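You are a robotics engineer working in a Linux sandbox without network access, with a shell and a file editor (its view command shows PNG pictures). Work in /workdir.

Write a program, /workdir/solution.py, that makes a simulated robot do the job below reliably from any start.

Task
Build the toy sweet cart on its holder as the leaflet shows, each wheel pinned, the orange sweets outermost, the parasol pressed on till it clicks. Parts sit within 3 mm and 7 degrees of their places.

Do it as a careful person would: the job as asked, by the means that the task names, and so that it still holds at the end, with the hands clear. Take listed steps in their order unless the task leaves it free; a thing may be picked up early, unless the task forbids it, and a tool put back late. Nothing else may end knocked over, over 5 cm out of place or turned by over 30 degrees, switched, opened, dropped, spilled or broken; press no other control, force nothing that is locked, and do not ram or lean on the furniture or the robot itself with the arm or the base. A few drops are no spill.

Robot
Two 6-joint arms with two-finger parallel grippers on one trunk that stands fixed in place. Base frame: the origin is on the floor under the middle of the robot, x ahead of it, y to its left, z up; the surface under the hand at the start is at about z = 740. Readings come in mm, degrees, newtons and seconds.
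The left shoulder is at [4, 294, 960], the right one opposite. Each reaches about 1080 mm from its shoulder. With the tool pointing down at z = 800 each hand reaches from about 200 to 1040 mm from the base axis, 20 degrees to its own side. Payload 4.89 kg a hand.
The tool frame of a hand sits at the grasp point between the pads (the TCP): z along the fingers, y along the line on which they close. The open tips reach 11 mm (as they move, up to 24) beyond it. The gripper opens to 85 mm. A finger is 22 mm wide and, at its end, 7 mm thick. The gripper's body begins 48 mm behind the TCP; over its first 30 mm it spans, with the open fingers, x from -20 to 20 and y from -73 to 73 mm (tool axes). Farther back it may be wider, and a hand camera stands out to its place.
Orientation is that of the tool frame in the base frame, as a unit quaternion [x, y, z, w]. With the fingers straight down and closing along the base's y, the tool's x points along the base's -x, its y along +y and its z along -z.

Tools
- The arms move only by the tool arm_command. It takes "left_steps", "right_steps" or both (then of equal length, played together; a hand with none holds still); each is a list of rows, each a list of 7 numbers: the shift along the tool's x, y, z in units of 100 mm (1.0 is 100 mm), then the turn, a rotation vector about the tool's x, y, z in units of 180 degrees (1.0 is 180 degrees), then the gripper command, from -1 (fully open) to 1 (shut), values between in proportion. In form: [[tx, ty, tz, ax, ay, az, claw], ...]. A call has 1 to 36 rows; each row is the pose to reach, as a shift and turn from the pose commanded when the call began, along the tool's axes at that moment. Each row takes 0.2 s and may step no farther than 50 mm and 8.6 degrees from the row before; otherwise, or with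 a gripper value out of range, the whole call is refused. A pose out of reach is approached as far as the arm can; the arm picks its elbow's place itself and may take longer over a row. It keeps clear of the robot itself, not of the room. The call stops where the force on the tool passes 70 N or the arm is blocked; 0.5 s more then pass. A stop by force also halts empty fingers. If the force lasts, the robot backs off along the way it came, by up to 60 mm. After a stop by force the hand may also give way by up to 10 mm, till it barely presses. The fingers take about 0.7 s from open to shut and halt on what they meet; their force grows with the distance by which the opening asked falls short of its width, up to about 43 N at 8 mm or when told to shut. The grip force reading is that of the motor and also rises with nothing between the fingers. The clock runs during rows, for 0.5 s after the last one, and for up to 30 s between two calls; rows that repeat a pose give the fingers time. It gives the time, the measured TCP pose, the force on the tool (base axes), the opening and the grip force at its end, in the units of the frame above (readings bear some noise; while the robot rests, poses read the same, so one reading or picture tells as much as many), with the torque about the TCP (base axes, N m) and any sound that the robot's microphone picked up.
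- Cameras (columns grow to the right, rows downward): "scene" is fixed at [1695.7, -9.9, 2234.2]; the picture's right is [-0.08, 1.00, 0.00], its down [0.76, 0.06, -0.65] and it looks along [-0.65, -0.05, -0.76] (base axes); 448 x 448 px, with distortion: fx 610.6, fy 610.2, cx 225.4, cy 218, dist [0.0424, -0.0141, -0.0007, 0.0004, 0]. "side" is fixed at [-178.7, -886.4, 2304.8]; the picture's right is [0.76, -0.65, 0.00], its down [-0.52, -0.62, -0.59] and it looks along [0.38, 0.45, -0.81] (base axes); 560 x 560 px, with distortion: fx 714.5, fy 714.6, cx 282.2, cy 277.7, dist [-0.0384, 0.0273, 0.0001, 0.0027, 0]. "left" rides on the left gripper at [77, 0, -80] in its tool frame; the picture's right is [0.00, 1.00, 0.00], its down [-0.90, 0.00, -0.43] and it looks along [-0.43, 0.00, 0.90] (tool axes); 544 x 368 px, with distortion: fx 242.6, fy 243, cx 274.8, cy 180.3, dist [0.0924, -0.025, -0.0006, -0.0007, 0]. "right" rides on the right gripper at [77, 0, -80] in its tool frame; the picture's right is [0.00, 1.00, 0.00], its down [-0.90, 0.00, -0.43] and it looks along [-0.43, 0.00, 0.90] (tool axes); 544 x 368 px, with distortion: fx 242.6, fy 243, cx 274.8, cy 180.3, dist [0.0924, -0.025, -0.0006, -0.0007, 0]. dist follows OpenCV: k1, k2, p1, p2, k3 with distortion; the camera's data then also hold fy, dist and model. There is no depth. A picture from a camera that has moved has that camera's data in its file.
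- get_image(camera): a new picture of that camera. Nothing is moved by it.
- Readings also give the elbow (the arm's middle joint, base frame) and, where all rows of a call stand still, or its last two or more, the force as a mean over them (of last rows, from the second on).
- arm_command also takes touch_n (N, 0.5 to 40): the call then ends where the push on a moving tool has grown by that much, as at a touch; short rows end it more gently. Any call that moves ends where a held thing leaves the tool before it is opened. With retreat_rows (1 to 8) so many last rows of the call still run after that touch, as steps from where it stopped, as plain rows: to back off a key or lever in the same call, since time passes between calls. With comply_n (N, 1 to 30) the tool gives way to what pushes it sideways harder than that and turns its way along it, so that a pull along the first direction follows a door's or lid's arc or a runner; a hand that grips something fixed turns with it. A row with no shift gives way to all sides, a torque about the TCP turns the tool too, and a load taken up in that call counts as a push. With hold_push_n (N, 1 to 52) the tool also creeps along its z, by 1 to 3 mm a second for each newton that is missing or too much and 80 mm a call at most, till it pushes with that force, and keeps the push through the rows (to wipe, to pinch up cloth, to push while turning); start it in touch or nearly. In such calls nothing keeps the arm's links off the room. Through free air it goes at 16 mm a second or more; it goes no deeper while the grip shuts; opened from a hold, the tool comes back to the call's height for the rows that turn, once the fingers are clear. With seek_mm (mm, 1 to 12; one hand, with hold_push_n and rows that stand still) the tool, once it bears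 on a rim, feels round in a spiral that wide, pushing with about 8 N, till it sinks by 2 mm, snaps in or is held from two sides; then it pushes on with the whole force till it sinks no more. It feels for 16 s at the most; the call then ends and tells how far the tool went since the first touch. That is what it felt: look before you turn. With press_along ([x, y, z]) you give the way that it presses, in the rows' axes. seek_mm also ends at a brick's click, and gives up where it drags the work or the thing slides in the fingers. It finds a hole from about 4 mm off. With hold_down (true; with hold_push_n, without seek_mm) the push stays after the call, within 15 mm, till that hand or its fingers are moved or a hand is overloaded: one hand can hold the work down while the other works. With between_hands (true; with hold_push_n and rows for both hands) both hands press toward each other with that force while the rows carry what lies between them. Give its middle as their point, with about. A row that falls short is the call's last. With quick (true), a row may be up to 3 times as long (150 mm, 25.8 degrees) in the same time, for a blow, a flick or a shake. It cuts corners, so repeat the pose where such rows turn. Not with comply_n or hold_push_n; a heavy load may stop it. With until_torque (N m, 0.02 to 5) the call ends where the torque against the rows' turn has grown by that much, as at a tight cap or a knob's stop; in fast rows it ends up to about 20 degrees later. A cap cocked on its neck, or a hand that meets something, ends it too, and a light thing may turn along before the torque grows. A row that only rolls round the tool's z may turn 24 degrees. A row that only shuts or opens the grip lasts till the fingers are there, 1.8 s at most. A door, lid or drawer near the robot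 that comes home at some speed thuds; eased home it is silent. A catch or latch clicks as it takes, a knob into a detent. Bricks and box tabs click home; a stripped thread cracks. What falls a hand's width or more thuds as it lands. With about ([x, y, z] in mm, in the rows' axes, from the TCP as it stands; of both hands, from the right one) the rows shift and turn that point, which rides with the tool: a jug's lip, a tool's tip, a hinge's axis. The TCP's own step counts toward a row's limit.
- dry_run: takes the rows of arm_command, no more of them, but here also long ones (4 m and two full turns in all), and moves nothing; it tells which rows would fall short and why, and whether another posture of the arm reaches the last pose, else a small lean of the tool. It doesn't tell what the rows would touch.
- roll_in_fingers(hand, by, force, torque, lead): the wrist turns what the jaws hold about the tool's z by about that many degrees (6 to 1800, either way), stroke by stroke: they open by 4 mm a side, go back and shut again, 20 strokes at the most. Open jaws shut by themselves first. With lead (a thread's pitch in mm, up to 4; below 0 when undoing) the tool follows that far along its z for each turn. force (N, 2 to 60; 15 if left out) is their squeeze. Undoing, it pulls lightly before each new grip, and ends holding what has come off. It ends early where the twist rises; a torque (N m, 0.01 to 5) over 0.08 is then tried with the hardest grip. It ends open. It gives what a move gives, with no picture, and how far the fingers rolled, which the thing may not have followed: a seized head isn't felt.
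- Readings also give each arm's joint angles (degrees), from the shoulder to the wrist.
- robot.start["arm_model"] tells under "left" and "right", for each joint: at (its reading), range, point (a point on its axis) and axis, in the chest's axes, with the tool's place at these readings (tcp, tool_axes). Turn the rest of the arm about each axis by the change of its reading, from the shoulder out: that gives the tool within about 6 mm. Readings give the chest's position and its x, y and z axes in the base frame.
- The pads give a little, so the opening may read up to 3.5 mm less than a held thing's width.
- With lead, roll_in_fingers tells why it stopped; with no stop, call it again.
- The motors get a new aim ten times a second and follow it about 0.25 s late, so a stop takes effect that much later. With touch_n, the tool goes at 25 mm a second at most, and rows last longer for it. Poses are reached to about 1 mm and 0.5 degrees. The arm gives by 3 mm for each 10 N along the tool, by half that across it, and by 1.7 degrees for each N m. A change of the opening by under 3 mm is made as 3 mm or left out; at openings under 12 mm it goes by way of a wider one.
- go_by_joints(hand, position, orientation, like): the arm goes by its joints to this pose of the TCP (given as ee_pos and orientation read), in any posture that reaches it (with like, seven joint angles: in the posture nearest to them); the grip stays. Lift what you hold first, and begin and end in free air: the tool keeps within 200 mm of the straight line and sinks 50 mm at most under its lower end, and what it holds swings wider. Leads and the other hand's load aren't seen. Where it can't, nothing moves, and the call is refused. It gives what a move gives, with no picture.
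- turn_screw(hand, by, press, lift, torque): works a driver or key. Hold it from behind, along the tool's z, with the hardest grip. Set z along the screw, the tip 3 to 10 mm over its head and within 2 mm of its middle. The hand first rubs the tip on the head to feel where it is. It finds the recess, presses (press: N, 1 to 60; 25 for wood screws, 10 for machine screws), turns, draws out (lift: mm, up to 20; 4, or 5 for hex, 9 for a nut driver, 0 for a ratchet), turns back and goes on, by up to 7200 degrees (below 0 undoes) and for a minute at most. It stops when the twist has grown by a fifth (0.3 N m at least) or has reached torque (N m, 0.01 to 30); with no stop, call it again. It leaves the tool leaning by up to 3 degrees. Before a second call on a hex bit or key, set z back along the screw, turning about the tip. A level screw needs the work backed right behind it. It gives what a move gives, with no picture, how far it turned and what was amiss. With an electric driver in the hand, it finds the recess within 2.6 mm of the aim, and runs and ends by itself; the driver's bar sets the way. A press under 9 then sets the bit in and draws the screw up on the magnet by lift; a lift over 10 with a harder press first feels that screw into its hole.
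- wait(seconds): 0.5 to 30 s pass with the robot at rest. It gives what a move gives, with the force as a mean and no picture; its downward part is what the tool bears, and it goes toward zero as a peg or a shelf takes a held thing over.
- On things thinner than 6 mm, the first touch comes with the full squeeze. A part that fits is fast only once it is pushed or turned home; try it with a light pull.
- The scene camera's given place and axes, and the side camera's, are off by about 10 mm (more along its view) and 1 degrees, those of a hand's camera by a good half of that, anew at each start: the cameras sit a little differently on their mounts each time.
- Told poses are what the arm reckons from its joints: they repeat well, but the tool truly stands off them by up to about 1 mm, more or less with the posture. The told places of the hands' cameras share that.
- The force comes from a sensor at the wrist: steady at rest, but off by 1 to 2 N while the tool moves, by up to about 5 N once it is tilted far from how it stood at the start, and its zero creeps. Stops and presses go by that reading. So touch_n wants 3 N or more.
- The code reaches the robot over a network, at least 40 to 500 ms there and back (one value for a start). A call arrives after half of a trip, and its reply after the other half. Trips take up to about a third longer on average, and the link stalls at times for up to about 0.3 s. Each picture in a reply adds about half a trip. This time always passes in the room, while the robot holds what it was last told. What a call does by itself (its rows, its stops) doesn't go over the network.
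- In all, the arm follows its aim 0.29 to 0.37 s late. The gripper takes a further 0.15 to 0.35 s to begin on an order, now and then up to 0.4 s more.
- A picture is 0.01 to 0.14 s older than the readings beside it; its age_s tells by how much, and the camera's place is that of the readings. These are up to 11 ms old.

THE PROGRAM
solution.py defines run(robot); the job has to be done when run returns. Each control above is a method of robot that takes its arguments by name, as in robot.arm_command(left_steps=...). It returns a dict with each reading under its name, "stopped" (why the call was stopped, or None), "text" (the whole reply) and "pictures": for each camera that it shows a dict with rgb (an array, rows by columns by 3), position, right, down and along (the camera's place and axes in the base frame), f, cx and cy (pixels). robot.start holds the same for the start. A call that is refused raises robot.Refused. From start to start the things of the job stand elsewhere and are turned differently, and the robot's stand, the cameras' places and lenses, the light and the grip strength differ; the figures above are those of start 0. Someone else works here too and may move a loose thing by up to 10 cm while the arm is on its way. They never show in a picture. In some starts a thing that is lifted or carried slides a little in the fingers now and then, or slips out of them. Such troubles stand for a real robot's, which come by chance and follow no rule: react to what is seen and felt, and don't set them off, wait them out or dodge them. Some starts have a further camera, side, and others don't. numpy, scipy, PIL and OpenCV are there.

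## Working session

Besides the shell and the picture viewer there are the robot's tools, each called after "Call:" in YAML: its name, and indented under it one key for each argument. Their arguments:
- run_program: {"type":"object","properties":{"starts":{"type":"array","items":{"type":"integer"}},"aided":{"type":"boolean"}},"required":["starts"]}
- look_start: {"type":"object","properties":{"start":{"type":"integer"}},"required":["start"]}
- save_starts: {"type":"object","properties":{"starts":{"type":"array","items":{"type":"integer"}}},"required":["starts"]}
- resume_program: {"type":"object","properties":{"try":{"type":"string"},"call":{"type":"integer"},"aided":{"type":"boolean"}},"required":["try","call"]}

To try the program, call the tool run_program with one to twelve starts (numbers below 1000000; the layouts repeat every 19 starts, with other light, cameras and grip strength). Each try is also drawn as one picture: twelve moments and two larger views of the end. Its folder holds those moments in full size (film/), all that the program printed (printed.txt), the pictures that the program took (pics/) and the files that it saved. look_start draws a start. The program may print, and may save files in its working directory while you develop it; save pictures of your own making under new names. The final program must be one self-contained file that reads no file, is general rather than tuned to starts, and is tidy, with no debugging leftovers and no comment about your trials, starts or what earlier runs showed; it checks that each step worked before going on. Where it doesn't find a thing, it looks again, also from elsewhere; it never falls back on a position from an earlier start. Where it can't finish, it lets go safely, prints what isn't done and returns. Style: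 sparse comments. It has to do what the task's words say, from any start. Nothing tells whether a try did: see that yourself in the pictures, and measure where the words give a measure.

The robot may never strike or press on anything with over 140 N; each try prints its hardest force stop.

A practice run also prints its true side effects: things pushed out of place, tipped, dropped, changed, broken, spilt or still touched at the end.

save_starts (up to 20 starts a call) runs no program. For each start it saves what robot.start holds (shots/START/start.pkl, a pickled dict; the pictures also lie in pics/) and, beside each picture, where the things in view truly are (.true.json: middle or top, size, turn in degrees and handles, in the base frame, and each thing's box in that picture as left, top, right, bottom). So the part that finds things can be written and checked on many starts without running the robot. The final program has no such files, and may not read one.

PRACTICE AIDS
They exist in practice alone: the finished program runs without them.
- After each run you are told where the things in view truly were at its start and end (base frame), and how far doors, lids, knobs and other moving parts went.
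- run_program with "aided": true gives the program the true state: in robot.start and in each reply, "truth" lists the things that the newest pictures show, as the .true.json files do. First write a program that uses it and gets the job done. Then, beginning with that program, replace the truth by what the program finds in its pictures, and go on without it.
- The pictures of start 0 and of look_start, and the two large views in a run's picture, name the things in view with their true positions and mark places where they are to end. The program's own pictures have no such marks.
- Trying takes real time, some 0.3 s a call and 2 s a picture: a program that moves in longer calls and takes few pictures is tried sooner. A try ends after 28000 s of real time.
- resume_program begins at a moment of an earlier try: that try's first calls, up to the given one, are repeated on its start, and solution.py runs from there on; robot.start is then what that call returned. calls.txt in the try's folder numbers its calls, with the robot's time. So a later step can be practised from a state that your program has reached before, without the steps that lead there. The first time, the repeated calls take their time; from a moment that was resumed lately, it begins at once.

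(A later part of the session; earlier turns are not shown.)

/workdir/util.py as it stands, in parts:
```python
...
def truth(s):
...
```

View /workdir/v/a.png

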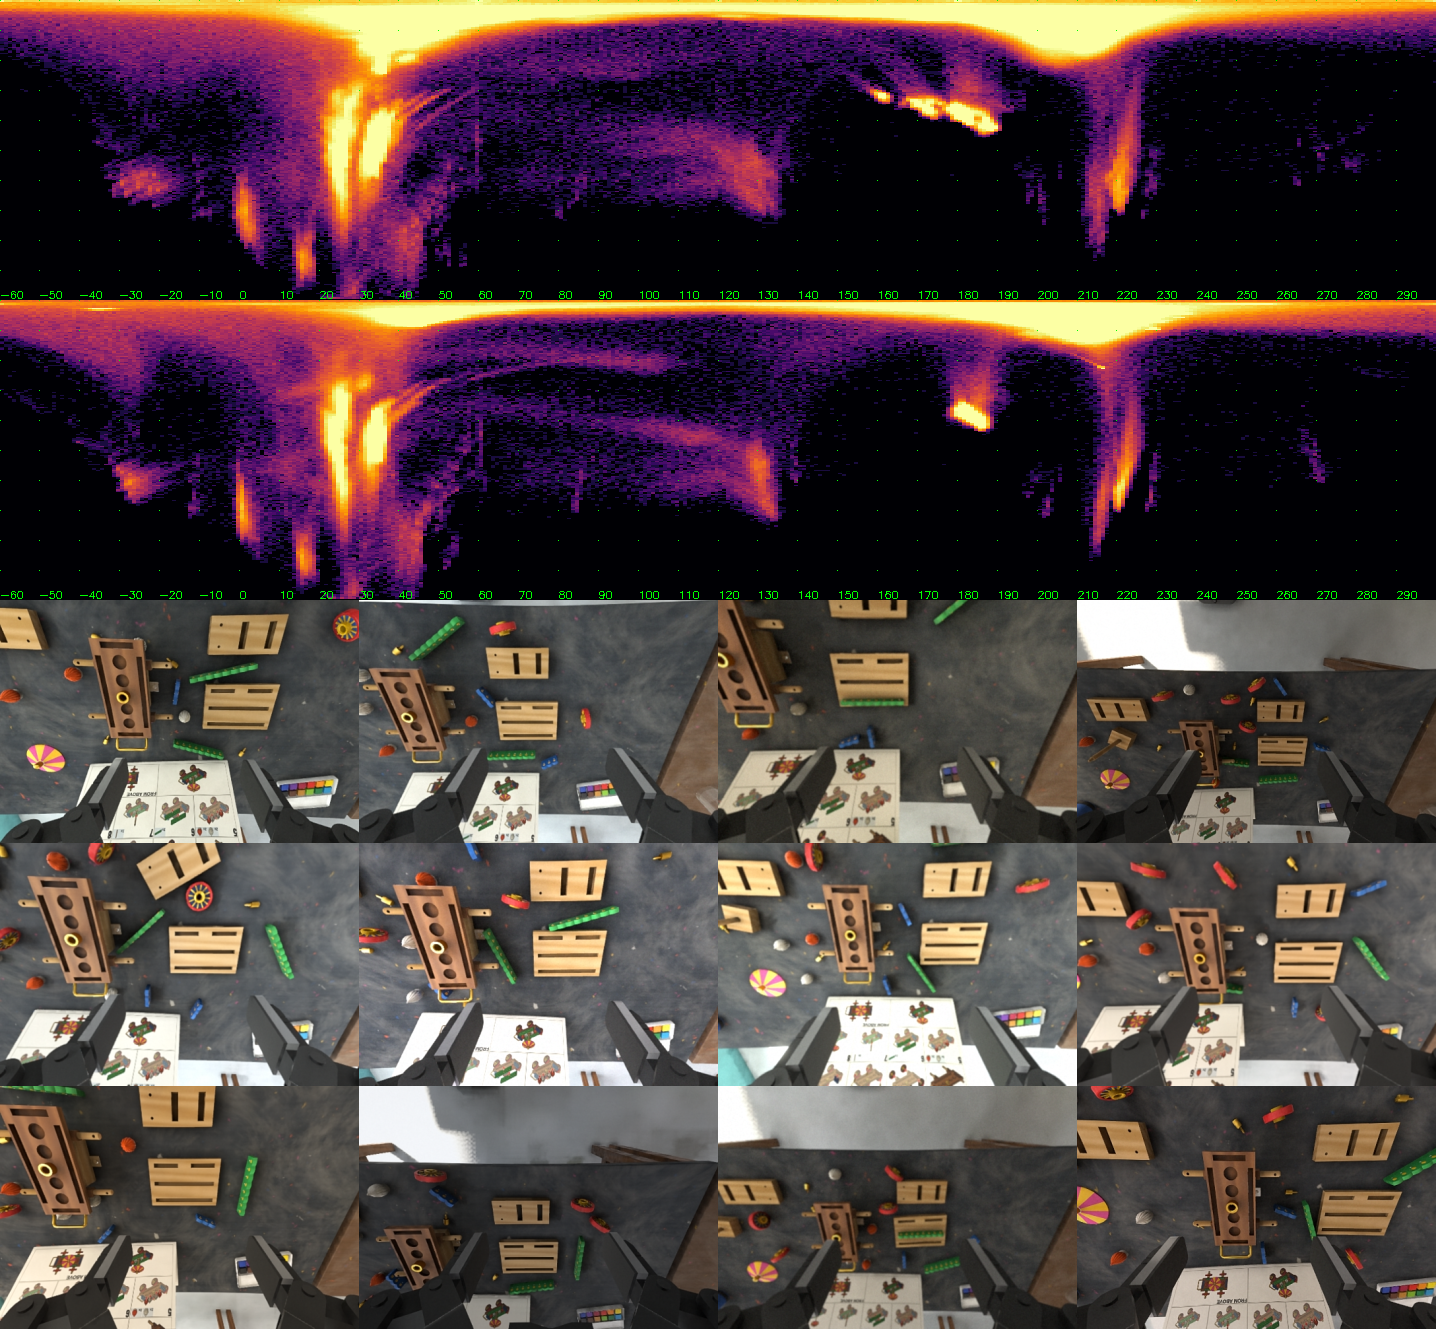

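```bash
cd /workdir; ls; ls ex src runs; cat src/a_geometry.py; cat ex/base.py; cat util.py
```

```text
ex
mont.py
pics
runs
shots
solution.py
src
start0
util.py
v
ex:
ba.py
base.py
cal0.pkl
col.py
fit2.py
fit3.py
fit4.py
fit5.py
fit6.py
fitgeo.py
fitparts.py
he0.pkl
o2.py
ortho.py

runs:
002_start4
003_start0
004_start0

src:
a_geometry.py
"""Builds the toy sweet cart: wheels, pins, short boards, sweets, long boards, pole, parasol.

Lengths are in mm. Poses are 4x4 matrices in the base frame unless a name says otherwise.
"""
import itertools

import cv2
import numpy as np
from scipy.optimize import least_squares
from scipy.spatial import ConvexHull, cKDTree
from scipy.spatial.transform import Rotation

X, Y, Z = np.eye(3)
inv = np.linalg.inv
norm = np.linalg.norm


# ---------------------------------------------------------------- geometry

def unit(v):
    v = np.asarray(v, float)
    return v / np.maximum(norm(v, axis=-1, keepdims=True), 1e-12)


def pose(position=(0, 0, 0), rotation=None):
    m = np.eye(4)
    m[:3, 3] = position
    if rotation is not None:
        m[:3, :3] = rotation
    return m


def shift(x=0.0, y=0.0, z=0.0):
    return pose((x, y, z))


def twist(d):
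    """Pose from a shift (mm) and a rotation vector (degrees)."""
    return pose(d[:3], cv2.Rodrigues(np.radians(np.asarray(d[3:6], float)))[0])


def untwist(m):
    return np.r_[m[:3, 3], Rotation.from_matrix(m[:3, :3]).as_rotvec(degrees=True)]


def turn(axis, degrees):
    return twist(np.r_[0, 0, 0, np.asarray(axis) * degrees])


def apply(m, points):
    return np.asarray(points, float) @ m[:3, :3].T + m[:3, 3]


def moved(m, offset):
    return pose(m[:3, 3] + offset, m[:3, :3])


def angle_between(a, b):
    return np.degrees(np.arccos(np.clip(unit(a) @ unit(b), -1, 1)))


def heading(v):
    return np.degrees(np.arctan2(v[1], v[0]))


def swing(a, b):
    """The least rotation that takes direction a to b."""
    axis = np.cross(a, b)
    if norm(axis) < 1e-9:
        axis = np.cross(a, X if abs(unit(a)[0]) < 0.9 else Y)
    return turn(unit(axis), angle_between(a, b))


def box(x0, x1, y0, y1, z0, z1):
    return np.array(list(itertools.product((x0, x1), (y0, y1), (z0, z1))), float)


def ring(radius, z=0.0, n=32):
    a = np.arange(n) * 2 * np.pi / n
    radius = radius * (1 + (np.pi / n) ** 2 / 3)
    return np.c_[radius * np.cos(a), radius * np.sin(a), np.full(n, float(z))]


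def lathe(*profile, n=24):
    return np.vstack([ring(r, z, n) for r, z in profile])


def rod(a, b, radius, n=10):
    a, b = np.asarray(a, float), np.asarray(b, float)
    return apply(moved(swing(Z, b - a), a), lathe((radius, 0), (radius, norm(b - a)), n=n))


def rectangle(x0, x1, y0, y1, z):
    return np.array([(x0, y0, z), (x1, y0, z), (x1, y1, z), (x0, y1, z)], float)


class Shape:
    """Convex painted solids, plus marks: closed outlines on them with a paint on their left."""

    def __init__(self, solids, marks=()):
        groups = [points for points, _ in list(solids) + list(marks)]
        ends = np.cumsum([len(g) for g in groups])
        spans = [np.arange(e - len(g), e) for g, e in zip(groups, ends)]
        self.points = np.vstack(groups)
        self.solids = spans[:len(solids)]
        self.paints = np.array([paint for _, paint in solids])
        self.marks = [(span, paint) for span, (_, paint) in zip(spans[len(solids):], marks)]
        self.hulls = [ConvexHull(points) for points, _ in solids]
        planes = [np.unique(h.equations.round(5), axis=0) for h in self.hulls]
        self.planes = np.vstack(planes)
        self.first_plane = np.cumsum([0] + [len(p) for p in planes[:-1]])
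        self.middle = (self.points.min(0) + self.points.max(0)) / 2
        self.radius = norm(self.points - self.middle, axis=1).max()
        self._skins = {}

    def entry(self, eye, targets):
        """For each ray and solid: where the ray enters (1 at its target), or inf."""
        slope = (targets - eye).astype(np.float32) @ self.planes[:, :3].T.astype(np.float32)
        height = (self.planes[:, :3] @ eye + self.planes[:, 3]).astype(np.float32)
        slope[np.abs(slope) < 1e-7] = 1e-7
        t = -height / slope
        enter = np.maximum.reduceat(np.where(slope < 0, t, 0), self.first_plane, axis=1)
        leave = np.minimum.reduceat(np.where(slope > 0, t, np.inf), self.first_plane, axis=1)
        return np.where(enter < leave, enter, np.inf)

    def distance(self, points):
        heights = points @ self.planes[:, :3].T + self.planes[:, 3]
        return np.maximum.reduceat(heights, self.first_plane, axis=1).min(1)

    def skin(self, spacing):
        """Points that cover the surface."""
        if spacing not in self._skins:
            found = []
            for hull in self.hulls:
                for a, b, c in hull.points[hull.simplices]:
                    n = int(max(norm(b - a), norm(c - a), norm(c - b)) / spacing * 1.3) + 1
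                    i, j = np.triu_indices(n + 1)
                    found.append(a + np.outer(i / n, b - a) + np.outer((n - j) / n, c - a))
            found = np.vstack(found)
            found = found[np.argsort(-norm(found - self.middle, axis=1))]
            self._skins[spacing] = found[np.unique(np.floor(found / spacing), axis=0, return_index=True)[1]]
        return self._skins[spacing]

    def outline(self, to_camera, view, spacing):
        """Samples along silhouettes and marks: end points, fractions, picture normals, paints."""
        q = apply(to_camera, self.points)
        uv = view.pixels(q)
        loops = [(span[cv2.convexHull(uv[span].astype(np.float32), returnPoints=False)[:, 0]], paint, k)
                 for k, (span, paint) in enumerate(zip(self.solids, self.paints)) if q[span, 2].min() > 15]
        loops += [(span[::-1], paint, -1) for span, paint in self.marks if q[span, 2].min() > 15]
        if not loops:
            return None
        i = np.concatenate([loop for loop, _, _ in loops])
        j = np.concatenate([np.roll(loop, -1) for loop, _, _ in loops])
        paint, solid = (np.concatenate([np.full(len(loop[0]), loop[k]) for loop in loops]) for k in (1, 2))
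        step = uv[j] - uv[i]
        length = np.minimum(norm(step, axis=1), 1500) + 1e-9
        total = np.cumsum(length)
        at = np.arange(spacing / 2, total[-1], spacing)
        k = np.searchsorted(total, at)
        t = 1 - (total[k] - at) / length[k]
        return i[k], j[k], t, unit(step[k] @ np.array([[0, -1], [1, 0]])), paint[k], solid[k]
import numpy as np, time, pickle
from scipy.spatial.transform import Rotation as Rot
def U(v):
    v=np.array(v,float); return v/np.linalg.norm(v)
class H:
    def __init__(s,robot):
        s.r=robot; s.last=robot.start; s.shots=[]
        s.grip={'left':-1.0,'right':-1.0}
    def pose(s,h):
        return np.array(s.last[h+'_ee_pos'],float), Rot.from_quat(s.last[h+'_orientation']).as_matrix()
    def move(s,h,p,R=None,grip=None,step=40,astep=8,**kw):
        p0,R0=s.pose(h)
        if R is None: R=R0
        if grip is not None: s.grip[h]=grip
        d=R0.T@(np.array(p,float)-p0); w=Rot.from_matrix(R0.T@R).as_rotvec()
        n=int(max(1,np.ceil(np.linalg.norm(d)/step),np.ceil(np.degrees(np.linalg.norm(w))/astep)))
        rows=[[*(d*(i+1)/n/100),*(w*(i+1)/n/np.pi),s.grip[h]] for i in range(n)]
        rows=[[float(x) for x in r] for r in rows]
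        if len(rows)<36: rows.append(rows[-1])
        t=time.time()
        s.last=s.r.arm_command(**{h+'_steps':rows},**kw)
        p1,R1=s.pose(h)
        print(h,'move',np.round(p,1),'err',np.round(p1-p,2),np.round(np.degrees(Rot.from_matrix(R1@R.T).as_rotvec()),2),'stop',s.last['stopped'],'pics',list(s.last.get('pictures',{})),'t',round(time.time()-t,2),'clock',s.last['clock'],'J',s.last[h+'_joint angles'])
        return s.last
    def shot(s,h,tag=''):
        t=time.time()
        r=s.r.get_image(camera=h)
        pic=r['pictures'][h]
        d=dict(pic); d['tag']=tag; d['cam']=h
        if h in('left','right'): d['p']=s.last[h+'_ee_pos']; d['q']=s.last[h+'_orientation']; d['J']=s.last[h+'_joint angles']
        s.shots.append(d)
        print('shot',len(s.shots)-1,tag,round(time.time()-t,2),[k for k in r if k!='pictures'][:6])
        return pic
    def look(s,h,target,dist,az,el,tag=''):
        # camera looks at target; az: horizontal direction of view (deg), el: angle below horizontal
        a,e=np.radians(az),np.radians(el)
        along=np.array([np.cos(a)*np.cos(e),np.sin(a)*np.cos(e),-np.sin(e)])
        right=np.array([-np.sin(a),np.cos(a),0.])
        down=np.cross(along,right)
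        Rc=np.c_[right,down,along]
        Rtc=np.c_[[0,1,0],U([-.903,0,-.43]),U([-.43,0,.903])]
        R=Rc@Rtc.T
        p=np.array(target)-dist*along-R@np.array([77,0,-80.])
        s.move(h,p,R)
        return s.shot(h,tag)
    def save(s,n='shots.pkl'):
        pickle.dump(s.shots,open(n,'wb'))
def down(yaw=0):
    return Rot.from_euler('z',yaw,degrees=True).as_matrix()@np.diag([-1.,1,-1])
import json,pickle
import numpy as np
def truth(s):
    st=pickle.load(open(f'shots/{s}/start.pkl','rb'))
    seen={}
    for c in st['pictures']:
        d=json.load(open(f'shots/{s}/pics/000_{c}.true.json'))
        for t in d['things']:
            t=dict(t); t.pop('box',None)
            seen[(t['name'],tuple(t.get('centre',[])))]=t
    return st,[t for k,t in sorted(seen.items())]
```

```bash
cd /workdir; cat ex/fitgeo.py; cat ex/fitparts.py | head -150; cat solution.py | tail -60
```

```text
import sys; sys.path.insert(0,'src')
from a_geometry import *
import pickle
np.set_printoptions(suppress=True,precision=2,linewidth=200)
class V:
    def __init__(s,pic):
        K=np.array([[pic['f'],0,pic['cx']],[0,pic['fy'],pic['cy']],[0,0,1]])
        s.f=pic['f']; s.c=np.array([pic['cx'],pic['cy']]); K2=K.copy(); K2[1,1]=s.f
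        h,w=pic['rgb'].shape[:2]; s.size=(w,h)
        m=cv2.initUndistortRectifyMap(K,np.array(pic['dist']),None,K2,(w,h),cv2.CV_32FC1)
        s.rgb=cv2.remap(pic['rgb'],*m,cv2.INTER_CUBIC); s.img=s.rgb.astype(np.float32)
        u,_,v=np.linalg.svd(np.c_[pic['right'],pic['down'],pic['along']]); s.told=pose(pic['position'],u@v); s.cam=pic['cam']; s.pic=pic
        s.mask=cv2.erode(cv2.remap(np.ones((h,w),np.uint8),*m,cv2.INTER_NEAREST),np.ones((9,9)))
        cv2.fillPoly(s.mask,[np.array([(175,218),(200,222),(200,265),(165,368),(0,368),(0,305),(95,280)]),np.array([(355,222),(385,222),(450,285),(544,305),(544,368),(385,368),(352,265)])],0)
    def pixels(s,q): return q[:,:2]/np.maximum(q[:,2:],1)*s.f+s.c
def measure(shape,M,v,reach,spacing=2.0,occ=(),thr=8):
    o=shape.outline(M,v,spacing)
    if o is None: return None
    i,j,t,n,paint,solid=o
    P=shape.points[i]*(1-t[:,None])+shape.points[j]*t[:,None]
    q=apply(M,P); uv=v.pixels(q)
    ok=(uv>4).all(1)&(uv<np.array(v.size)-5).all(1)
    ok[ok]=v.mask[uv[ok,1].astype(int),uv[ok,0].astype(int)]>0
    Mi=inv(M); eye=Mi[:3,3]; dist=norm(q,axis=1)
    q2=q+np.c_[n,np.zeros(len(n))]*q[:,2:]/v.f*np.where(solid<0,0,1.0)[:,None]
    e=shape.entry(eye,apply(Mi,q2))
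    own=np.arange(e.shape[1])==solid[:,None]
    hid=(e<1-1.2/dist[:,None])|((e<np.inf)&(shape.paints==paint[:,None])&(solid[:,None]>=0))
    ok&=~(hid&~own).any(1)
    for sh,Mo in occ:
        Mi=inv(Mo); ok&=~(sh.entry(Mi[:3,3],apply(Mi,q2))<1-1.0/dist[:,None]).any(1)
    i,j,t,n,uv,solid=i[ok],j[ok],t[ok],n[ok],uv[ok],solid[ok]
    if len(i)<5: return None
    s=np.arange(-reach-1.5,reach+1.51,.5)
    tg=n@np.array([[0,1],[-1,0]])
    c=0
    for k in(-.7,0,.7):
        m=(uv[:,None]+s[None,:,None]*n[:,None]+k*tg[:,None]).astype(np.float32); c=c+cv2.remap(v.img,m[...,0],m[...,1],cv2.INTER_LINEAR)/3
    g=norm(c[:,4:]-c[:,:-4],axis=2); s=s[2:-2]
    peak=(g[:,1:-1]>=g[:,:-2])&(g[:,1:-1]>g[:,2:])
    sc=peak*g[:,1:-1]*np.exp(-.5*(s[1:-1]/reach*1.2)**2)
    k=sc.argmax(1)+1; r=np.arange(len(k))
    a,b,d=g[r,k-1],g[r,k],g[r,k+1]
    off=s[k]+.5*.5*(a-d)/np.minimum(a-2*b+d,-1e-6)
    ok=sc.max(1)>thr
    br=np.sign(c[r,k].sum(1)-c[r,k+4].sum(1))
    return dict(i=i[ok],j=j[ok],t=t[ok],n=n[ok],uv=uv[ok],target=(uv+off[:,None]*n)[ok],w=np.minimum(b[ok]/40,1),br=br[ok])
def resid(points,M,v,m):
    P=points[m['i']]*(1-m['t'][:,None])+points[m['j']]*m['t'][:,None]
    return ((v.pixels(apply(M,P))-m['target'])*m['n']).sum(1)
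def overlay(v,shape,M,sc=3,im=None,col=(0,255,0)):
    if im is None: im=cv2.resize(v.rgb,None,fx=sc,fy=sc,interpolation=cv2.INTER_CUBIC)
    m=measure(shape,M,v,1,1.5,thr=-1)
    if m is not None:
      for p in (m['uv']+.5)*sc-.5:
        if 0<=p[1]<im.shape[0]-1 and 0<=p[0]<im.shape[1]-1: im[int(round(p[1])),int(round(p[0]))]=col
    return im
S=pickle.load(open('runs/003_start0/shots.pkl','rb')); S2=pickle.load(open('runs/004_start0/shots.pkl','rb'))
CART=dict(L=102.4,W=46.2,zt=78.5,zb=68,ly=37,lw=5,ll=75,sx=92.3,sw=5,sl=28.6,r1=30,r2=64,rr=12.5,so=11.5,si=6.5,sz=94,ax=58,az=56,ar=6,ay=97,ch=2.5,hy=86,hr=2.5,by=56,bx=9,bz=45,hx=46,hw=30)
def cart(p):
    g=type('P',(),p)
    so=[(box(-g.L,g.L,-g.W,g.W,g.zb,g.zt),1),(lathe((g.so,g.zt),(g.so,g.sz)),2),(box(-g.hx,g.hx,-g.hw,g.hw,0,g.zb),3)]
    mk=[(rectangle(-g.L,g.L,-g.W,g.W,g.zt),1),(ring(g.si,g.sz)[::-1],2)]
    for s in(-1,1):
        so.append((box(s*g.ax-g.bx,s*g.ax+g.bx,-g.by,g.by,g.bz,g.zb),1))
        mk+=[(rectangle(-g.ll,g.ll,s*g.ly-g.lw,s*g.ly+g.lw,g.zt)[::-1],1),(rectangle(s*g.sx-g.sw,s*g.sx+g.sw,-g.sl,g.sl,g.zt)[::-1],1)]
        mk+=[(ring(g.rr,g.zt)[::-1]+[s*r,0,0],1) for r in(g.r1,g.r2)]
        for e in(-1,1):
            so.append((apply(shift(s*g.ax,0,g.az)@turn(X,-90*e),lathe((g.ar,g.by),(g.ar,g.ay-3),(g.ar-g.ch,g.ay))),3))
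            h=ring(g.hr,0,16)[::-1]; h[:,2]=np.sqrt(g.ar**2-h[:,0]**2)
            mk.append((h+[s*g.ax,e*g.hy,g.az],3))
    return Shape(so,mk)
if __name__=='__main__':
    he=pickle.load(open('ex/he0.pkl','rb')); he={k:np.r_[v[:3],np.degrees(v[3:]/100)] for k,v in he.items()}
    views=[V(S[i]) for i in (0,7,8,9,10,11,12,13,14,15,16,17,18,19,20)]
    names=list(CART); nv=len(views)
    x=np.r_[list(CART.values()),575,-70.7,0,0,0,0,he['left'],he['right'],np.zeros(3),np.zeros(6*nv)]
    k=len(names); x0=x.copy()
    def Ms(x):
        C=shift(0,0,740)@twist(x[k:k+6])
        return [inv(v.told@twist(x[k+6:k+12] if v.cam=='left' else x[k+12:k+18])@twist(x[k+21+6*a:k+27+6*a]))@C for a,v in enumerate(views)]
    cache={}
    def pts(x):
        key=x[:k].tobytes()
        if key not in cache: cache[key]=cart(dict(zip(names,x[:k]))).points
        return cache[key]
    for reach in(6,4,2.5,1.5,1.5,1.5,1.25,1.25):
        sh=cart(dict(zip(names,x[:k])))
        ms=[measure(sh,M,v,reach) for M,v in zip(Ms(x),views)]
        def f(x):
            P=pts(x)
            r=[(resid(P,M,v,m)+x[k+18]*m['br']+m['n']@x[k+19:k+21])*m['w'] for M,v,m in zip(Ms(x),views,ms)]
            r=np.concatenate(r); fs=.3 if reach<3 else 1
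            r=np.sign(r)*fs*np.sqrt(np.log1p((r/fs)**2))
            return np.r_[r,x[k+21:]*np.tile([1,1,1,5,5,5],nv)*2,(x[:k]-x0[:k])*.05,x[k+2]*30,x[k+3:k+5]*3,x[k+18:k+21]*(300 if reach>1.3 else 15)]
        r=least_squares(f,x,max_nfev=6); x=r.x
        print(reach,len(r.fun),np.median(abs(r.fun)))
    print({n:round(float(a),2) for n,a in zip(names,x)}); print('cart',x[k:k+6],'L',x[k+6:k+12],'R',x[k+12:k+18],'bias,c',x[k+18:k+21]); print(x[k+21:].reshape(-1,6))
    pickle.dump(dict(left=x[k+6:k+12],right=x[k+12:k+18],cart=x[k:k+6],p=dict(zip(names,x[:k]))),open('ex/cal0.pkl','wb'))
    sh=cart(dict(zip(names,x[:k]))); M=Ms(x)
    cv2.imwrite('v/a.png',np.vstack([overlay(views[a],sh,M[a])[:700,200:1500] for a in(8,14)])[...,::-1])
import sys; sys.path.insert(0,'ex')
from fitgeo import *
cal=pickle.load(open('ex/cal0.pkl','rb'))
ALL=[V(s) for s in S+S2 if 'other' not in s and 'opening' not in s and s['tag']!='grip']
for v in ALL: v.pose=v.told@twist(cal[v.cam])
CS=cart(cal['p']); CP=shift(0,0,740)@twist(cal['cart'])
def fitshape(name,build,p,base,free,maxd=260,reaches=(5,3,2,1.5,1.5),nshow=5,zoom=None,prior=.1,views=None):
    names=list(p); k=len(names); x=np.r_[list(p.values()),np.zeros(len(free))]; x0=x.copy()
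    def P(x):
        d=np.zeros(6); d[free]=x[k:]; return moved(twist(np.r_[0,0,0,d[3:]])@pose((0,0,0),base[:3,:3]),base[:3,3]+d[:3])
    mk=lambda x: build(type('P',(),dict(zip(names,x[:k]))))
    sh=mk(x); vs=[]
    for v in views or ALL:
        q=apply(inv(v.pose)@base,sh.middle); uv=v.pixels(q[None])[0]
        if q[2]>40 and norm(q)<maxd and (uv>20).all() and (uv<np.array(v.size)-20).all() and v.mask[int(uv[1]),int(uv[0])]: vs.append(v)
    for reach in reaches:
        sh=mk(x); ms=[measure(sh,inv(v.pose)@P(x),v,reach,1.5,occ=[(CS,inv(v.pose)@CP)]) for v in vs]
        def f(x):
            pts=mk(x).points; Px=P(x)
            r=np.concatenate([resid(pts,inv(v.pose)@Px,v,m)*m['w'] for v,m in zip(vs,ms) if m]); fs=.5 if reach<3 else 1.5
            return np.r_[np.sign(r)*fs*np.sqrt(np.log1p((r/fs)**2)),(x[:k]-x0[:k])*prior]
        r=least_squares(f,x,max_nfev=6); x=r.x
    print(name,len(vs),'med',np.median(abs(r.fun)).round(2),{n:round(float(a),2) for n,a in zip(names,x)},P(x)[:3,3],x[k:])
    sh=mk(x); out=[]
    vs.sort(key=lambda v:norm(v.pose[:3,3]-base[:3,3]))
    for v in (vs*5)[:nshow]:
        M=inv(v.pose)@P(x); uv=v.pixels(apply(M,sh.points)); c=(uv.min(0)+uv.max(0))/2; w=np.ptp(uv,axis=0).max()*.6+3; sc=150/w
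        A=np.array([[sc,0,150-c[0]*sc],[0,sc,150-c[1]*sc]]); im=cv2.warpAffine(v.rgb,A,(300,300),flags=cv2.INTER_CUBIC)
        m=measure(sh,M,v,1,4/sc,thr=-1)
        if m:
            for q in m['uv']@A[:,:2].T+A[:,2]:
                if (q>0).all() and (q<299).all(): im[int(q[1]+.5),int(q[0]+.5)]=(0,255,255)
        out.append(im)
    return np.hstack(out)
def wheel(g): return Shape([(lathe((g.R,-g.w),(g.R,g.w),n=40),1),(lathe((g.r,-g.h),(g.r,g.h)),2)],[(ring(g.b,g.h)[::-1],2),(ring(g.b,-g.h),2),(ring(g.ri,g.w)[::-1],1),(ring(g.ri,-g.w),1)])
def pin(g): return Shape([(lathe((g.R,0),(g.R,g.H)),1),(lathe((g.rt,-g.L),(g.r,-g.L+g.c),(g.r,0)),1)])
def board(n):
    def f(g):
        so=[]; p=2*g.L/n
        for i in range(n):
            u=np.linspace(-1,1,7); prof=np.r_[np.c_[-g.L+p*(i+.5)+u*p/2,g.H-(g.H-g.V)*u**2],[[-g.L+p*i,0],[-g.L+p*(i+1),0]]]
            so.append((np.vstack([np.c_[prof[:,0],np.full(9,s*g.T),prof[:,1]] for s in(-1,1)]),1))
        mk=[(apply(shift(-g.L+p*(i+.5),s*g.T,g.dz)@turn(X,-90*s),ring(g.dr,0,16)),2) for i in range(n) for s in(-1,1)]
        return Shape(so,mk)
    return f
def sweet(g): return Shape([(lathe((g.rb,0),(g.rb,g.hb)),1),(lathe((g.r0,g.hb),(g.r1,g.hb+4),(g.r2,16),(g.r3,21),(g.r4,28),(g.r5,35),(1,g.H)),2)])
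def parasol(g): return Shape([(lathe((g.R,0),(g.R,1),(g.rc,g.hc),n=48),1),(lathe((g.rk,g.hc),(g.rk,g.hk),(g.rt,g.H)),2)])
def pole(g): return Shape([(box(-g.B,g.B,-g.B,g.B,0,g.hb),1),(lathe((g.r,g.hb),(g.r,g.h)),2),(lathe((g.rs,g.h),(g.rs,g.H-2),(g.rs-1,g.H)),2)])
def rack(g): return Shape([(box(-g.a,g.a,-g.b,g.b,0,g.h),1)],[(rectangle(-g.a,g.a,-g.b,g.b,g.h),1)])
if __name__=='__main__':
    rows=[]
    rows.append(fitshape('wheel',wheel,dict(R=28,w=6,r=11,h=11,b=7,ri=24),shift(718,-514,768)@turn(Z,9)@turn(Y,90),[0,1,2,5]))
    rows.append(fitshape('pin',pin,dict(R=6,H=17,L=15,r=2.2,rt=.8,c=4),shift(729,-166,746)@turn(Z,-30)@turn(Y,90)@turn(X,0)@shift(0,0,-1),[0,1,2,5],maxd=220))
    rows.append(fitshape('long',board(8),dict(L=74,H=31.5,V=28,T=4.4,dz=20,dr=3.5),shift(752,97,740)@turn(Z,-106),[0,1,5]))
    rows.append(fitshape('short',board(3),dict(L=28,H=31.5,V=28,T=4.4,dz=20,dr=3.5),shift(583,33,740)@turn(Z,171),[0,1,5]))
    rows.append(fitshape('sweet',sweet,dict(rb=12,hb=7,r0=11,r1=14,r2=15,r3=14,r4=10,r5=5,H=43),shift(603,-354,740),[0,1]))
    cv2.imwrite('v/a.png',np.vstack(rows)[...,::-1])
        if h in('left','right'): d['p']=s.last[h+'_ee_pos']; d['q']=s.last[h+'_orientation']; d['J']=s.last[h+'_joint angles']
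        s.shots.append(d)
        print('shot',len(s.shots)-1,tag,round(time.time()-t,2),[k for k in r if k!='pictures'][:6])
        return pic
    def look(s,h,target,dist,az,el,tag=''):
        # camera looks at target; az: horizontal direction of view (deg), el: angle below horizontal
        a,e=np.radians(az),np.radians(el)
        along=np.array([np.cos(a)*np.cos(e),np.sin(a)*np.cos(e),-np.sin(e)])
        right=np.array([-np.sin(a),np.cos(a),0.])
        down=np.cross(along,right)
        Rc=np.c_[right,down,along]
        Rtc=np.c_[[0,1,0],U([-.903,0,-.43]),U([-.43,0,.903])]
        R=Rc@Rtc.T
        p=np.array(target)-dist*along-R@np.array([77,0,-80.])
        s.move(h,p,R)
        return s.shot(h,tag)
    def save(s,n='shots.pkl'):
        pickle.dump(s.shots,open(n,'wb'))
def down(yaw=0):
    return Rot.from_euler('z',yaw,degrees=True).as_matrix()@np.diag([-1.,1,-1])
def run(robot):
    h=H(robot)
    def cam(target,dist,az,el,hand='right'):
        return h.look(hand,target,dist,az,el,'grip')
    h.move('left',[520,60,1050],down(0))
    for yaw in (90,0):
        h.move('left',[520,60,1050],down(yaw),grip=-1)
        cam([520,60,1130],330,90,15)
        for g in ((-1,-0.3,0.3,0.7,1.0) if yaw==90 else (-1,1)):
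            h.grip['left']=g
            h.last=robot.arm_command(left_steps=[[0,0,0,0,0,0,g]]*2)
            print('grip',g,h.last['left_opening'],h.last['left_finger_force'])
            if g==-1:
                h.shot('right','gripfar'); h.shots[-1]['other']=(h.last['left_ee_pos'],h.last['left_orientation'],h.last['left_opening'])
                cam([520,60,1070],190,90,10)
            h.shot('right','g%.1f'%g); h.shots[-1]['other']=(h.last['left_ee_pos'],h.last['left_orientation'],h.last['left_opening'])
            if yaw==90: h.shot('left','g%.1f'%g); h.shots[-1]['opening']=h.last['left_opening']
        cam([520,60,1130],330,90,15)
    h.move('left',[500,300,1050],down(0),grip=-1)
    h.move('right',[550,-300,1050],down(0))
    for az,el in ((0,40),(-60,60),(-120,45)):
        h.look('right',[718,-514,768],150,az,el,'wheel')
    h.move('right',[600,-300,1000],down(0))
    for az,el,d in ((-90,35,170),(-45,35,170),(0,35,190)):
        h.look('right',[760,-360,770],d,az,el,'parasol')
    h.move('right',[600,-300,1000],down(0))
    for az,el in ((0,35),(-90,35),(-90,80)):
        h.look('right',[603,-354,761],150,az,el,'sweet')
    h.move('right',[600,-300,1000],down(0))
    for az,el in ((60,80),(60,45),(130,60)):
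        h.look('right',[729,-166,746],150,az,el,'pin')
    h.move('right',[550,-300,1050],down(0))
    h.look('left',[752,97,756],150,-16,40,'long')
    h.look('left',[752,97,756],150,-16,80,'long')
    h.look('left',[650,54,761],150,-90,50,'white')
    h.move('left',[500,300,1050],down(0),grip=-1)
    h.look('left',[600,180,760],300,0,85,'racks')
    h.look('left',[600,180,760],300,-90,55,'racks')
    h.look('left',[850,180,800],300,-50,45,'leaflet')
    h.save()
```

View /workdir/start0/pics/000_scene.png

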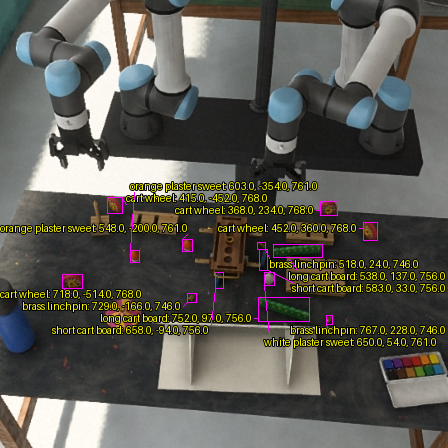

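```bash
cd /workdir; cat mont.py; python3 - <<'E'
import pickle
for r in ('003','004'):
    S=pickle.load(open(f'runs/{r}_start0/shots.pkl','rb'))
    print([(i,s['tag']) for i,s in enumerate(S)])
E
python3 - <<'E'
import sys; sys.path.insert(0,'/workdir')
import os; os.chdir('/workdir')
from util import *
st,th=truth(0)
for t in th: print(t)
print(st['arm_model'])
print(st['text'][:1500])
E
```

```text
import sys,pickle
from PIL import Image, ImageDraw
def mont(ims,cols,scale,out,labels=None):
    w,h=ims[0].size; w=int(w*scale);h=int(h*scale)
    W=Image.new('RGB',(w*cols,h*((len(ims)+cols-1)//cols)))
    for i,im in enumerate(ims):
        im=im.resize((w,h),Image.BICUBIC)
        ImageDraw.Draw(im).text((5,5),str(labels[i] if labels else i),fill=(255,255,0),font_size=20)
        W.paste(im,((i%cols)*w,(i//cols)*h))
    W.save(out)
if __name__=='__main__':
    S=pickle.load(open(sys.argv[1],'rb')); idx=eval(sys.argv[2]); idx=list(idx)
    mont([Image.fromarray(S[i]['rgb']) for i in idx],int(sys.argv[3]),float(sys.argv[4]),sys.argv[5] if len(sys.argv)>5 else 'v/a.png',idx)
[(0, 'a'), (1, 'leaflet'), (2, 'leaflet'), (3, 'leaflet'), (4, 'leaflet2'), (5, 'leaflet2'), (6, 'leaflet2'), (7, 'cart'), (8, 'cart'), (9, 'cart'), (10, 'cart'), (11, 'cart'), (12, 'cart'), (13, 'cart'), (14, 'cart'), (15, 'cart'), (16, 'cart'), (17, 'cart'), (18, 'cart'), (19, 'cart'), (20, 'cart'), (21, 'pole'), (22, 'pole'), (23, 'parasol'), (24, 'parasol')]
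[(0, 'grip'), (1, 'gripfar'), (2, 'grip'), (3, 'g-1.0'), (4, 'g-1.0'), (5, 'g-0.3'), (6, 'g-0.3'), (7, 'g0.3'), (8, 'g0.3'), (9, 'g0.7'), (10, 'g0.7'), (11, 'g1.0'), (12, 'g1.0'), (13, 'grip'), (14, 'grip'), (15, 'gripfar'), (16, 'grip'), (17, 'g-1.0'), (18, 'g1.0'), (19, 'grip'), (20, 'wheel'), (21, 'wheel'), (22, 'wheel'), (23, 'parasol'), (24, 'parasol'), (25, 'parasol'), (26, 'sweet'), (27, 'sweet'), (28, 'sweet'), (29, 'pin'), (30, 'pin'), (31, 'pin'), (32, 'long'), (33, 'long'), (34, 'white'), (35, 'racks'), (36, 'racks'), (37, 'leaflet')]
{'name': 'brass linchpin', 'centre': [476.0, -131.0, 746.0], 'size': [12.0, 12.0, 32.0], 'yaw': -30.0, 'tilt': 90, 'foot_top_z': [740.0, 752.0]}
{'name': 'brass linchpin', 'centre': [518.0, 24.0, 746.0], 'size': [12.0, 12.0, 32.0], 'yaw': 143.0, 'tilt': 90, 'foot_top_z': [740.0, 752.0]}
{'name': 'brass linchpin', 'centre': [729.0, -166.0, 746.0], 'size': [12.0, 12.0, 32.0], 'yaw': 59.0, 'tilt': 90, 'foot_top_z': [740.0, 752.0]}
{'name': 'brass linchpin', 'centre': [767.0, 228.0, 746.0], 'size': [12.0, 12.0, 32.0], 'yaw': 65.0, 'tilt': 90, 'foot_top_z': [740.0, 752.0]}
{'name': 'cart wheel', 'centre': [368.0, 234.0, 768.0], 'size': [22.0, 56.0, 56.0], 'yaw': 7.0, 'tilt': 0, 'foot_top_z': [740.0, 796.0]}
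{'name': 'cart wheel', 'centre': [415.0, -452.0, 768.0], 'size': [22.0, 56.0, 56.0], 'yaw': 146.0, 'tilt': 0, 'foot_top_z': [740.0, 796.0]}
{'name': 'cart wheel', 'centre': [452.0, 360.0, 768.0], 'size': [22.0, 56.0, 56.0], 'yaw': 121.0, 'tilt': 0, 'foot_top_z': [740.0, 796.0]}
{'name': 'cart wheel', 'centre': [718.0, -514.0, 768.0], 'size': [22.0, 56.0, 56.0], 'yaw': 9.0, 'tilt': 0, 'foot_top_z': [740.0, 796.0]}
{'name': 'long cart board', 'centre': [538.0, 137.0, 756.0], 'size': [148.0, 9.0, 32.0], 'yaw': -77.0, 'tilt': 0, 'foot_top_z': [740.0, 771.0]}
{'name': 'long cart board', 'centre': [752.0, 97.0, 756.0], 'size': [148.0, 9.0, 32.0], 'yaw': -106.0, 'tilt': 0, 'foot_top_z': [740.0, 771.0]}
{'name': 'orange plaster sweet', 'centre': [548.0, -200.0, 761.0], 'size': [30.0, 30.0, 43.0], 'yaw': -9.0, 'tilt': 0, 'foot_top_z': [740.0, 783.0]}
{'name': 'orange plaster sweet', 'centre': [603.0, -354.0, 761.0], 'size': [30.0, 30.0, 43.0], 'yaw': 5.0, 'tilt': 0, 'foot_top_z': [740.0, 783.0]}
{'name': 'short cart board', 'centre': [583.0, 33.0, 756.0], 'size': [56.0, 9.0, 32.0], 'yaw': 171.0, 'tilt': 0, 'foot_top_z': [740.0, 771.0]}
{'name': 'short cart board', 'centre': [658.0, -94.0, 756.0], 'size': [56.0, 9.0, 32.0], 'yaw': 170.0, 'tilt': 0, 'foot_top_z': [740.0, 771.0]}
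{'name': 'white plaster sweet', 'centre': [484.0, -46.0, 761.0], 'size': [30.0, 30.0, 43.0], 'yaw': -168.0, 'tilt': 0, 'foot_top_z': [740.0, 783.0]}
{'name': 'white plaster sweet', 'centre': [650.0, 54.0, 761.0], 'size': [30.0, 30.0, 43.0], 'yaw': 141.0, 'tilt': 0, 'foot_top_z': [740.0, 783.0]}
{'left': {'at': [24.15, 16.48, 0.0, 83.89, 100.37, 89.99, 24.15], 'range': [[-170.0, 170.0], [-95.0, 112.0], [0.0, 0.0], [2.0, 164.0], [-66.0, 273.0], [-170.0, 170.0], [-175.0, 175.0]], 'point': [[60.0, 420.0, 0.0], [3.5, 294.1, 0.0], [3.5, 294.1, 0.0], [167.2, 364.3, 407.5], [519.0, 206.5, 337.0], [467.0, 90.6, 337.0], [558.3, 49.7, 237.0]], 'axis': [[0.0, 0.0, -1.0], [0.4091, 0.9125, 0.0], [0.0, 0.0, 0.0], [0.4091, 0.9125, 0.0], [-0.4091, -0.9125, 0.0], [0.9125, -0.4091, 0.0001], [-0.0001, 0.0002, 1.0]], 'slides': [False, False, False, False, False, False, False], 'tcp': [558.3, 49.7, 95.0], 'tool_axes': [[-1.0, 0.0, -0.0001], [0.0, 1.0, -0.0002], [0.0001, -0.0002, -1.0]]}, 'right': {'at': [-18.54, 2.81, 0.0, 91.14, 93.96, 89.98, -18.51], 'range': [[-170.0, 170.0], [-95.0, 112.0], [0.0, 0.0], [2.0, 164.0], [-66.0, 273.0], [-170.0, 170.0], [-175.0, 175.0]], 'point': [[60.0, -420.0, 0.0], [103.9, -289.2, 0.0], [103.9, -289.2, 0.0], [82.0, -420.0, 424.5], [452.8, -544.3, 397.4], [493.2, -423.9, 397.4], [588.0, -455.7, 297.4]], 'axis': [[0.0, 0.0, 1.0], [0.3179, 0.9481, 0.0], [0.0, 0.0, 0.0], [0.3179, 0.9481, 0.0], [-0.3179, -0.9481, 0.0], [-0.9481, 0.3179, -0.0001], [0.0002, 0.0004, -1.0]], 'slides': [False, False, False, False, False, False, False], 'tcp': [588.0, -455.6, 155.4], 'tool_axes': [[-1.0, 0.0005, -0.0002], [0.0005, 1.0, 0.0004], [0.0002, 0.0004, -1.0]]}}
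clock: 0.0
left_ee_pos: [558.4, 49.8, 1055.0]
left_orientation: [0.0, 1.0, 0.0, 0.0]
left_contact_force: [0.0, 0.0, 0.0]
left_ft_torque: [0.0, 0.0, 0.0]
left_opening: 85.0
left_finger_force: 0.1
left_joint angles: [24.2, 16.5, 0.0, 83.9, 100.4, 90.0, 24.2]
left_elbow: [167.1, 364.2, 1368.0]
right_ee_pos: [588.0, -455.7, 1115.6]
right_orientation: [0.0, 1.0, 0.0, 0.0]
right_contact_force: [0.0, 0.0, 0.0]
right_ft_torque: [0.0, 0.0, 0.0]
right_opening: 85.0
right_finger_force: 0.0
right_joint angles: [-18.5, 2.8, 0.0, 91.1, 94.0, 90.0, -18.5]
right_elbow: [81.9, -420.1, 1383.8]
chest position: [-0.0, 0.2, 960.0]
chest axes: [[1.0, -0.0002, 0.0], [0.0002, 1.0, 0.0], [0.0, 0.0, 1.0]]
```

```bash
cd /workdir; python3 mont.py runs/003_start0/shots.pkl "[0,2,4,7,9,12,15,17,19]" 3 1.0 v/a.png
```

```text
(no output)
```

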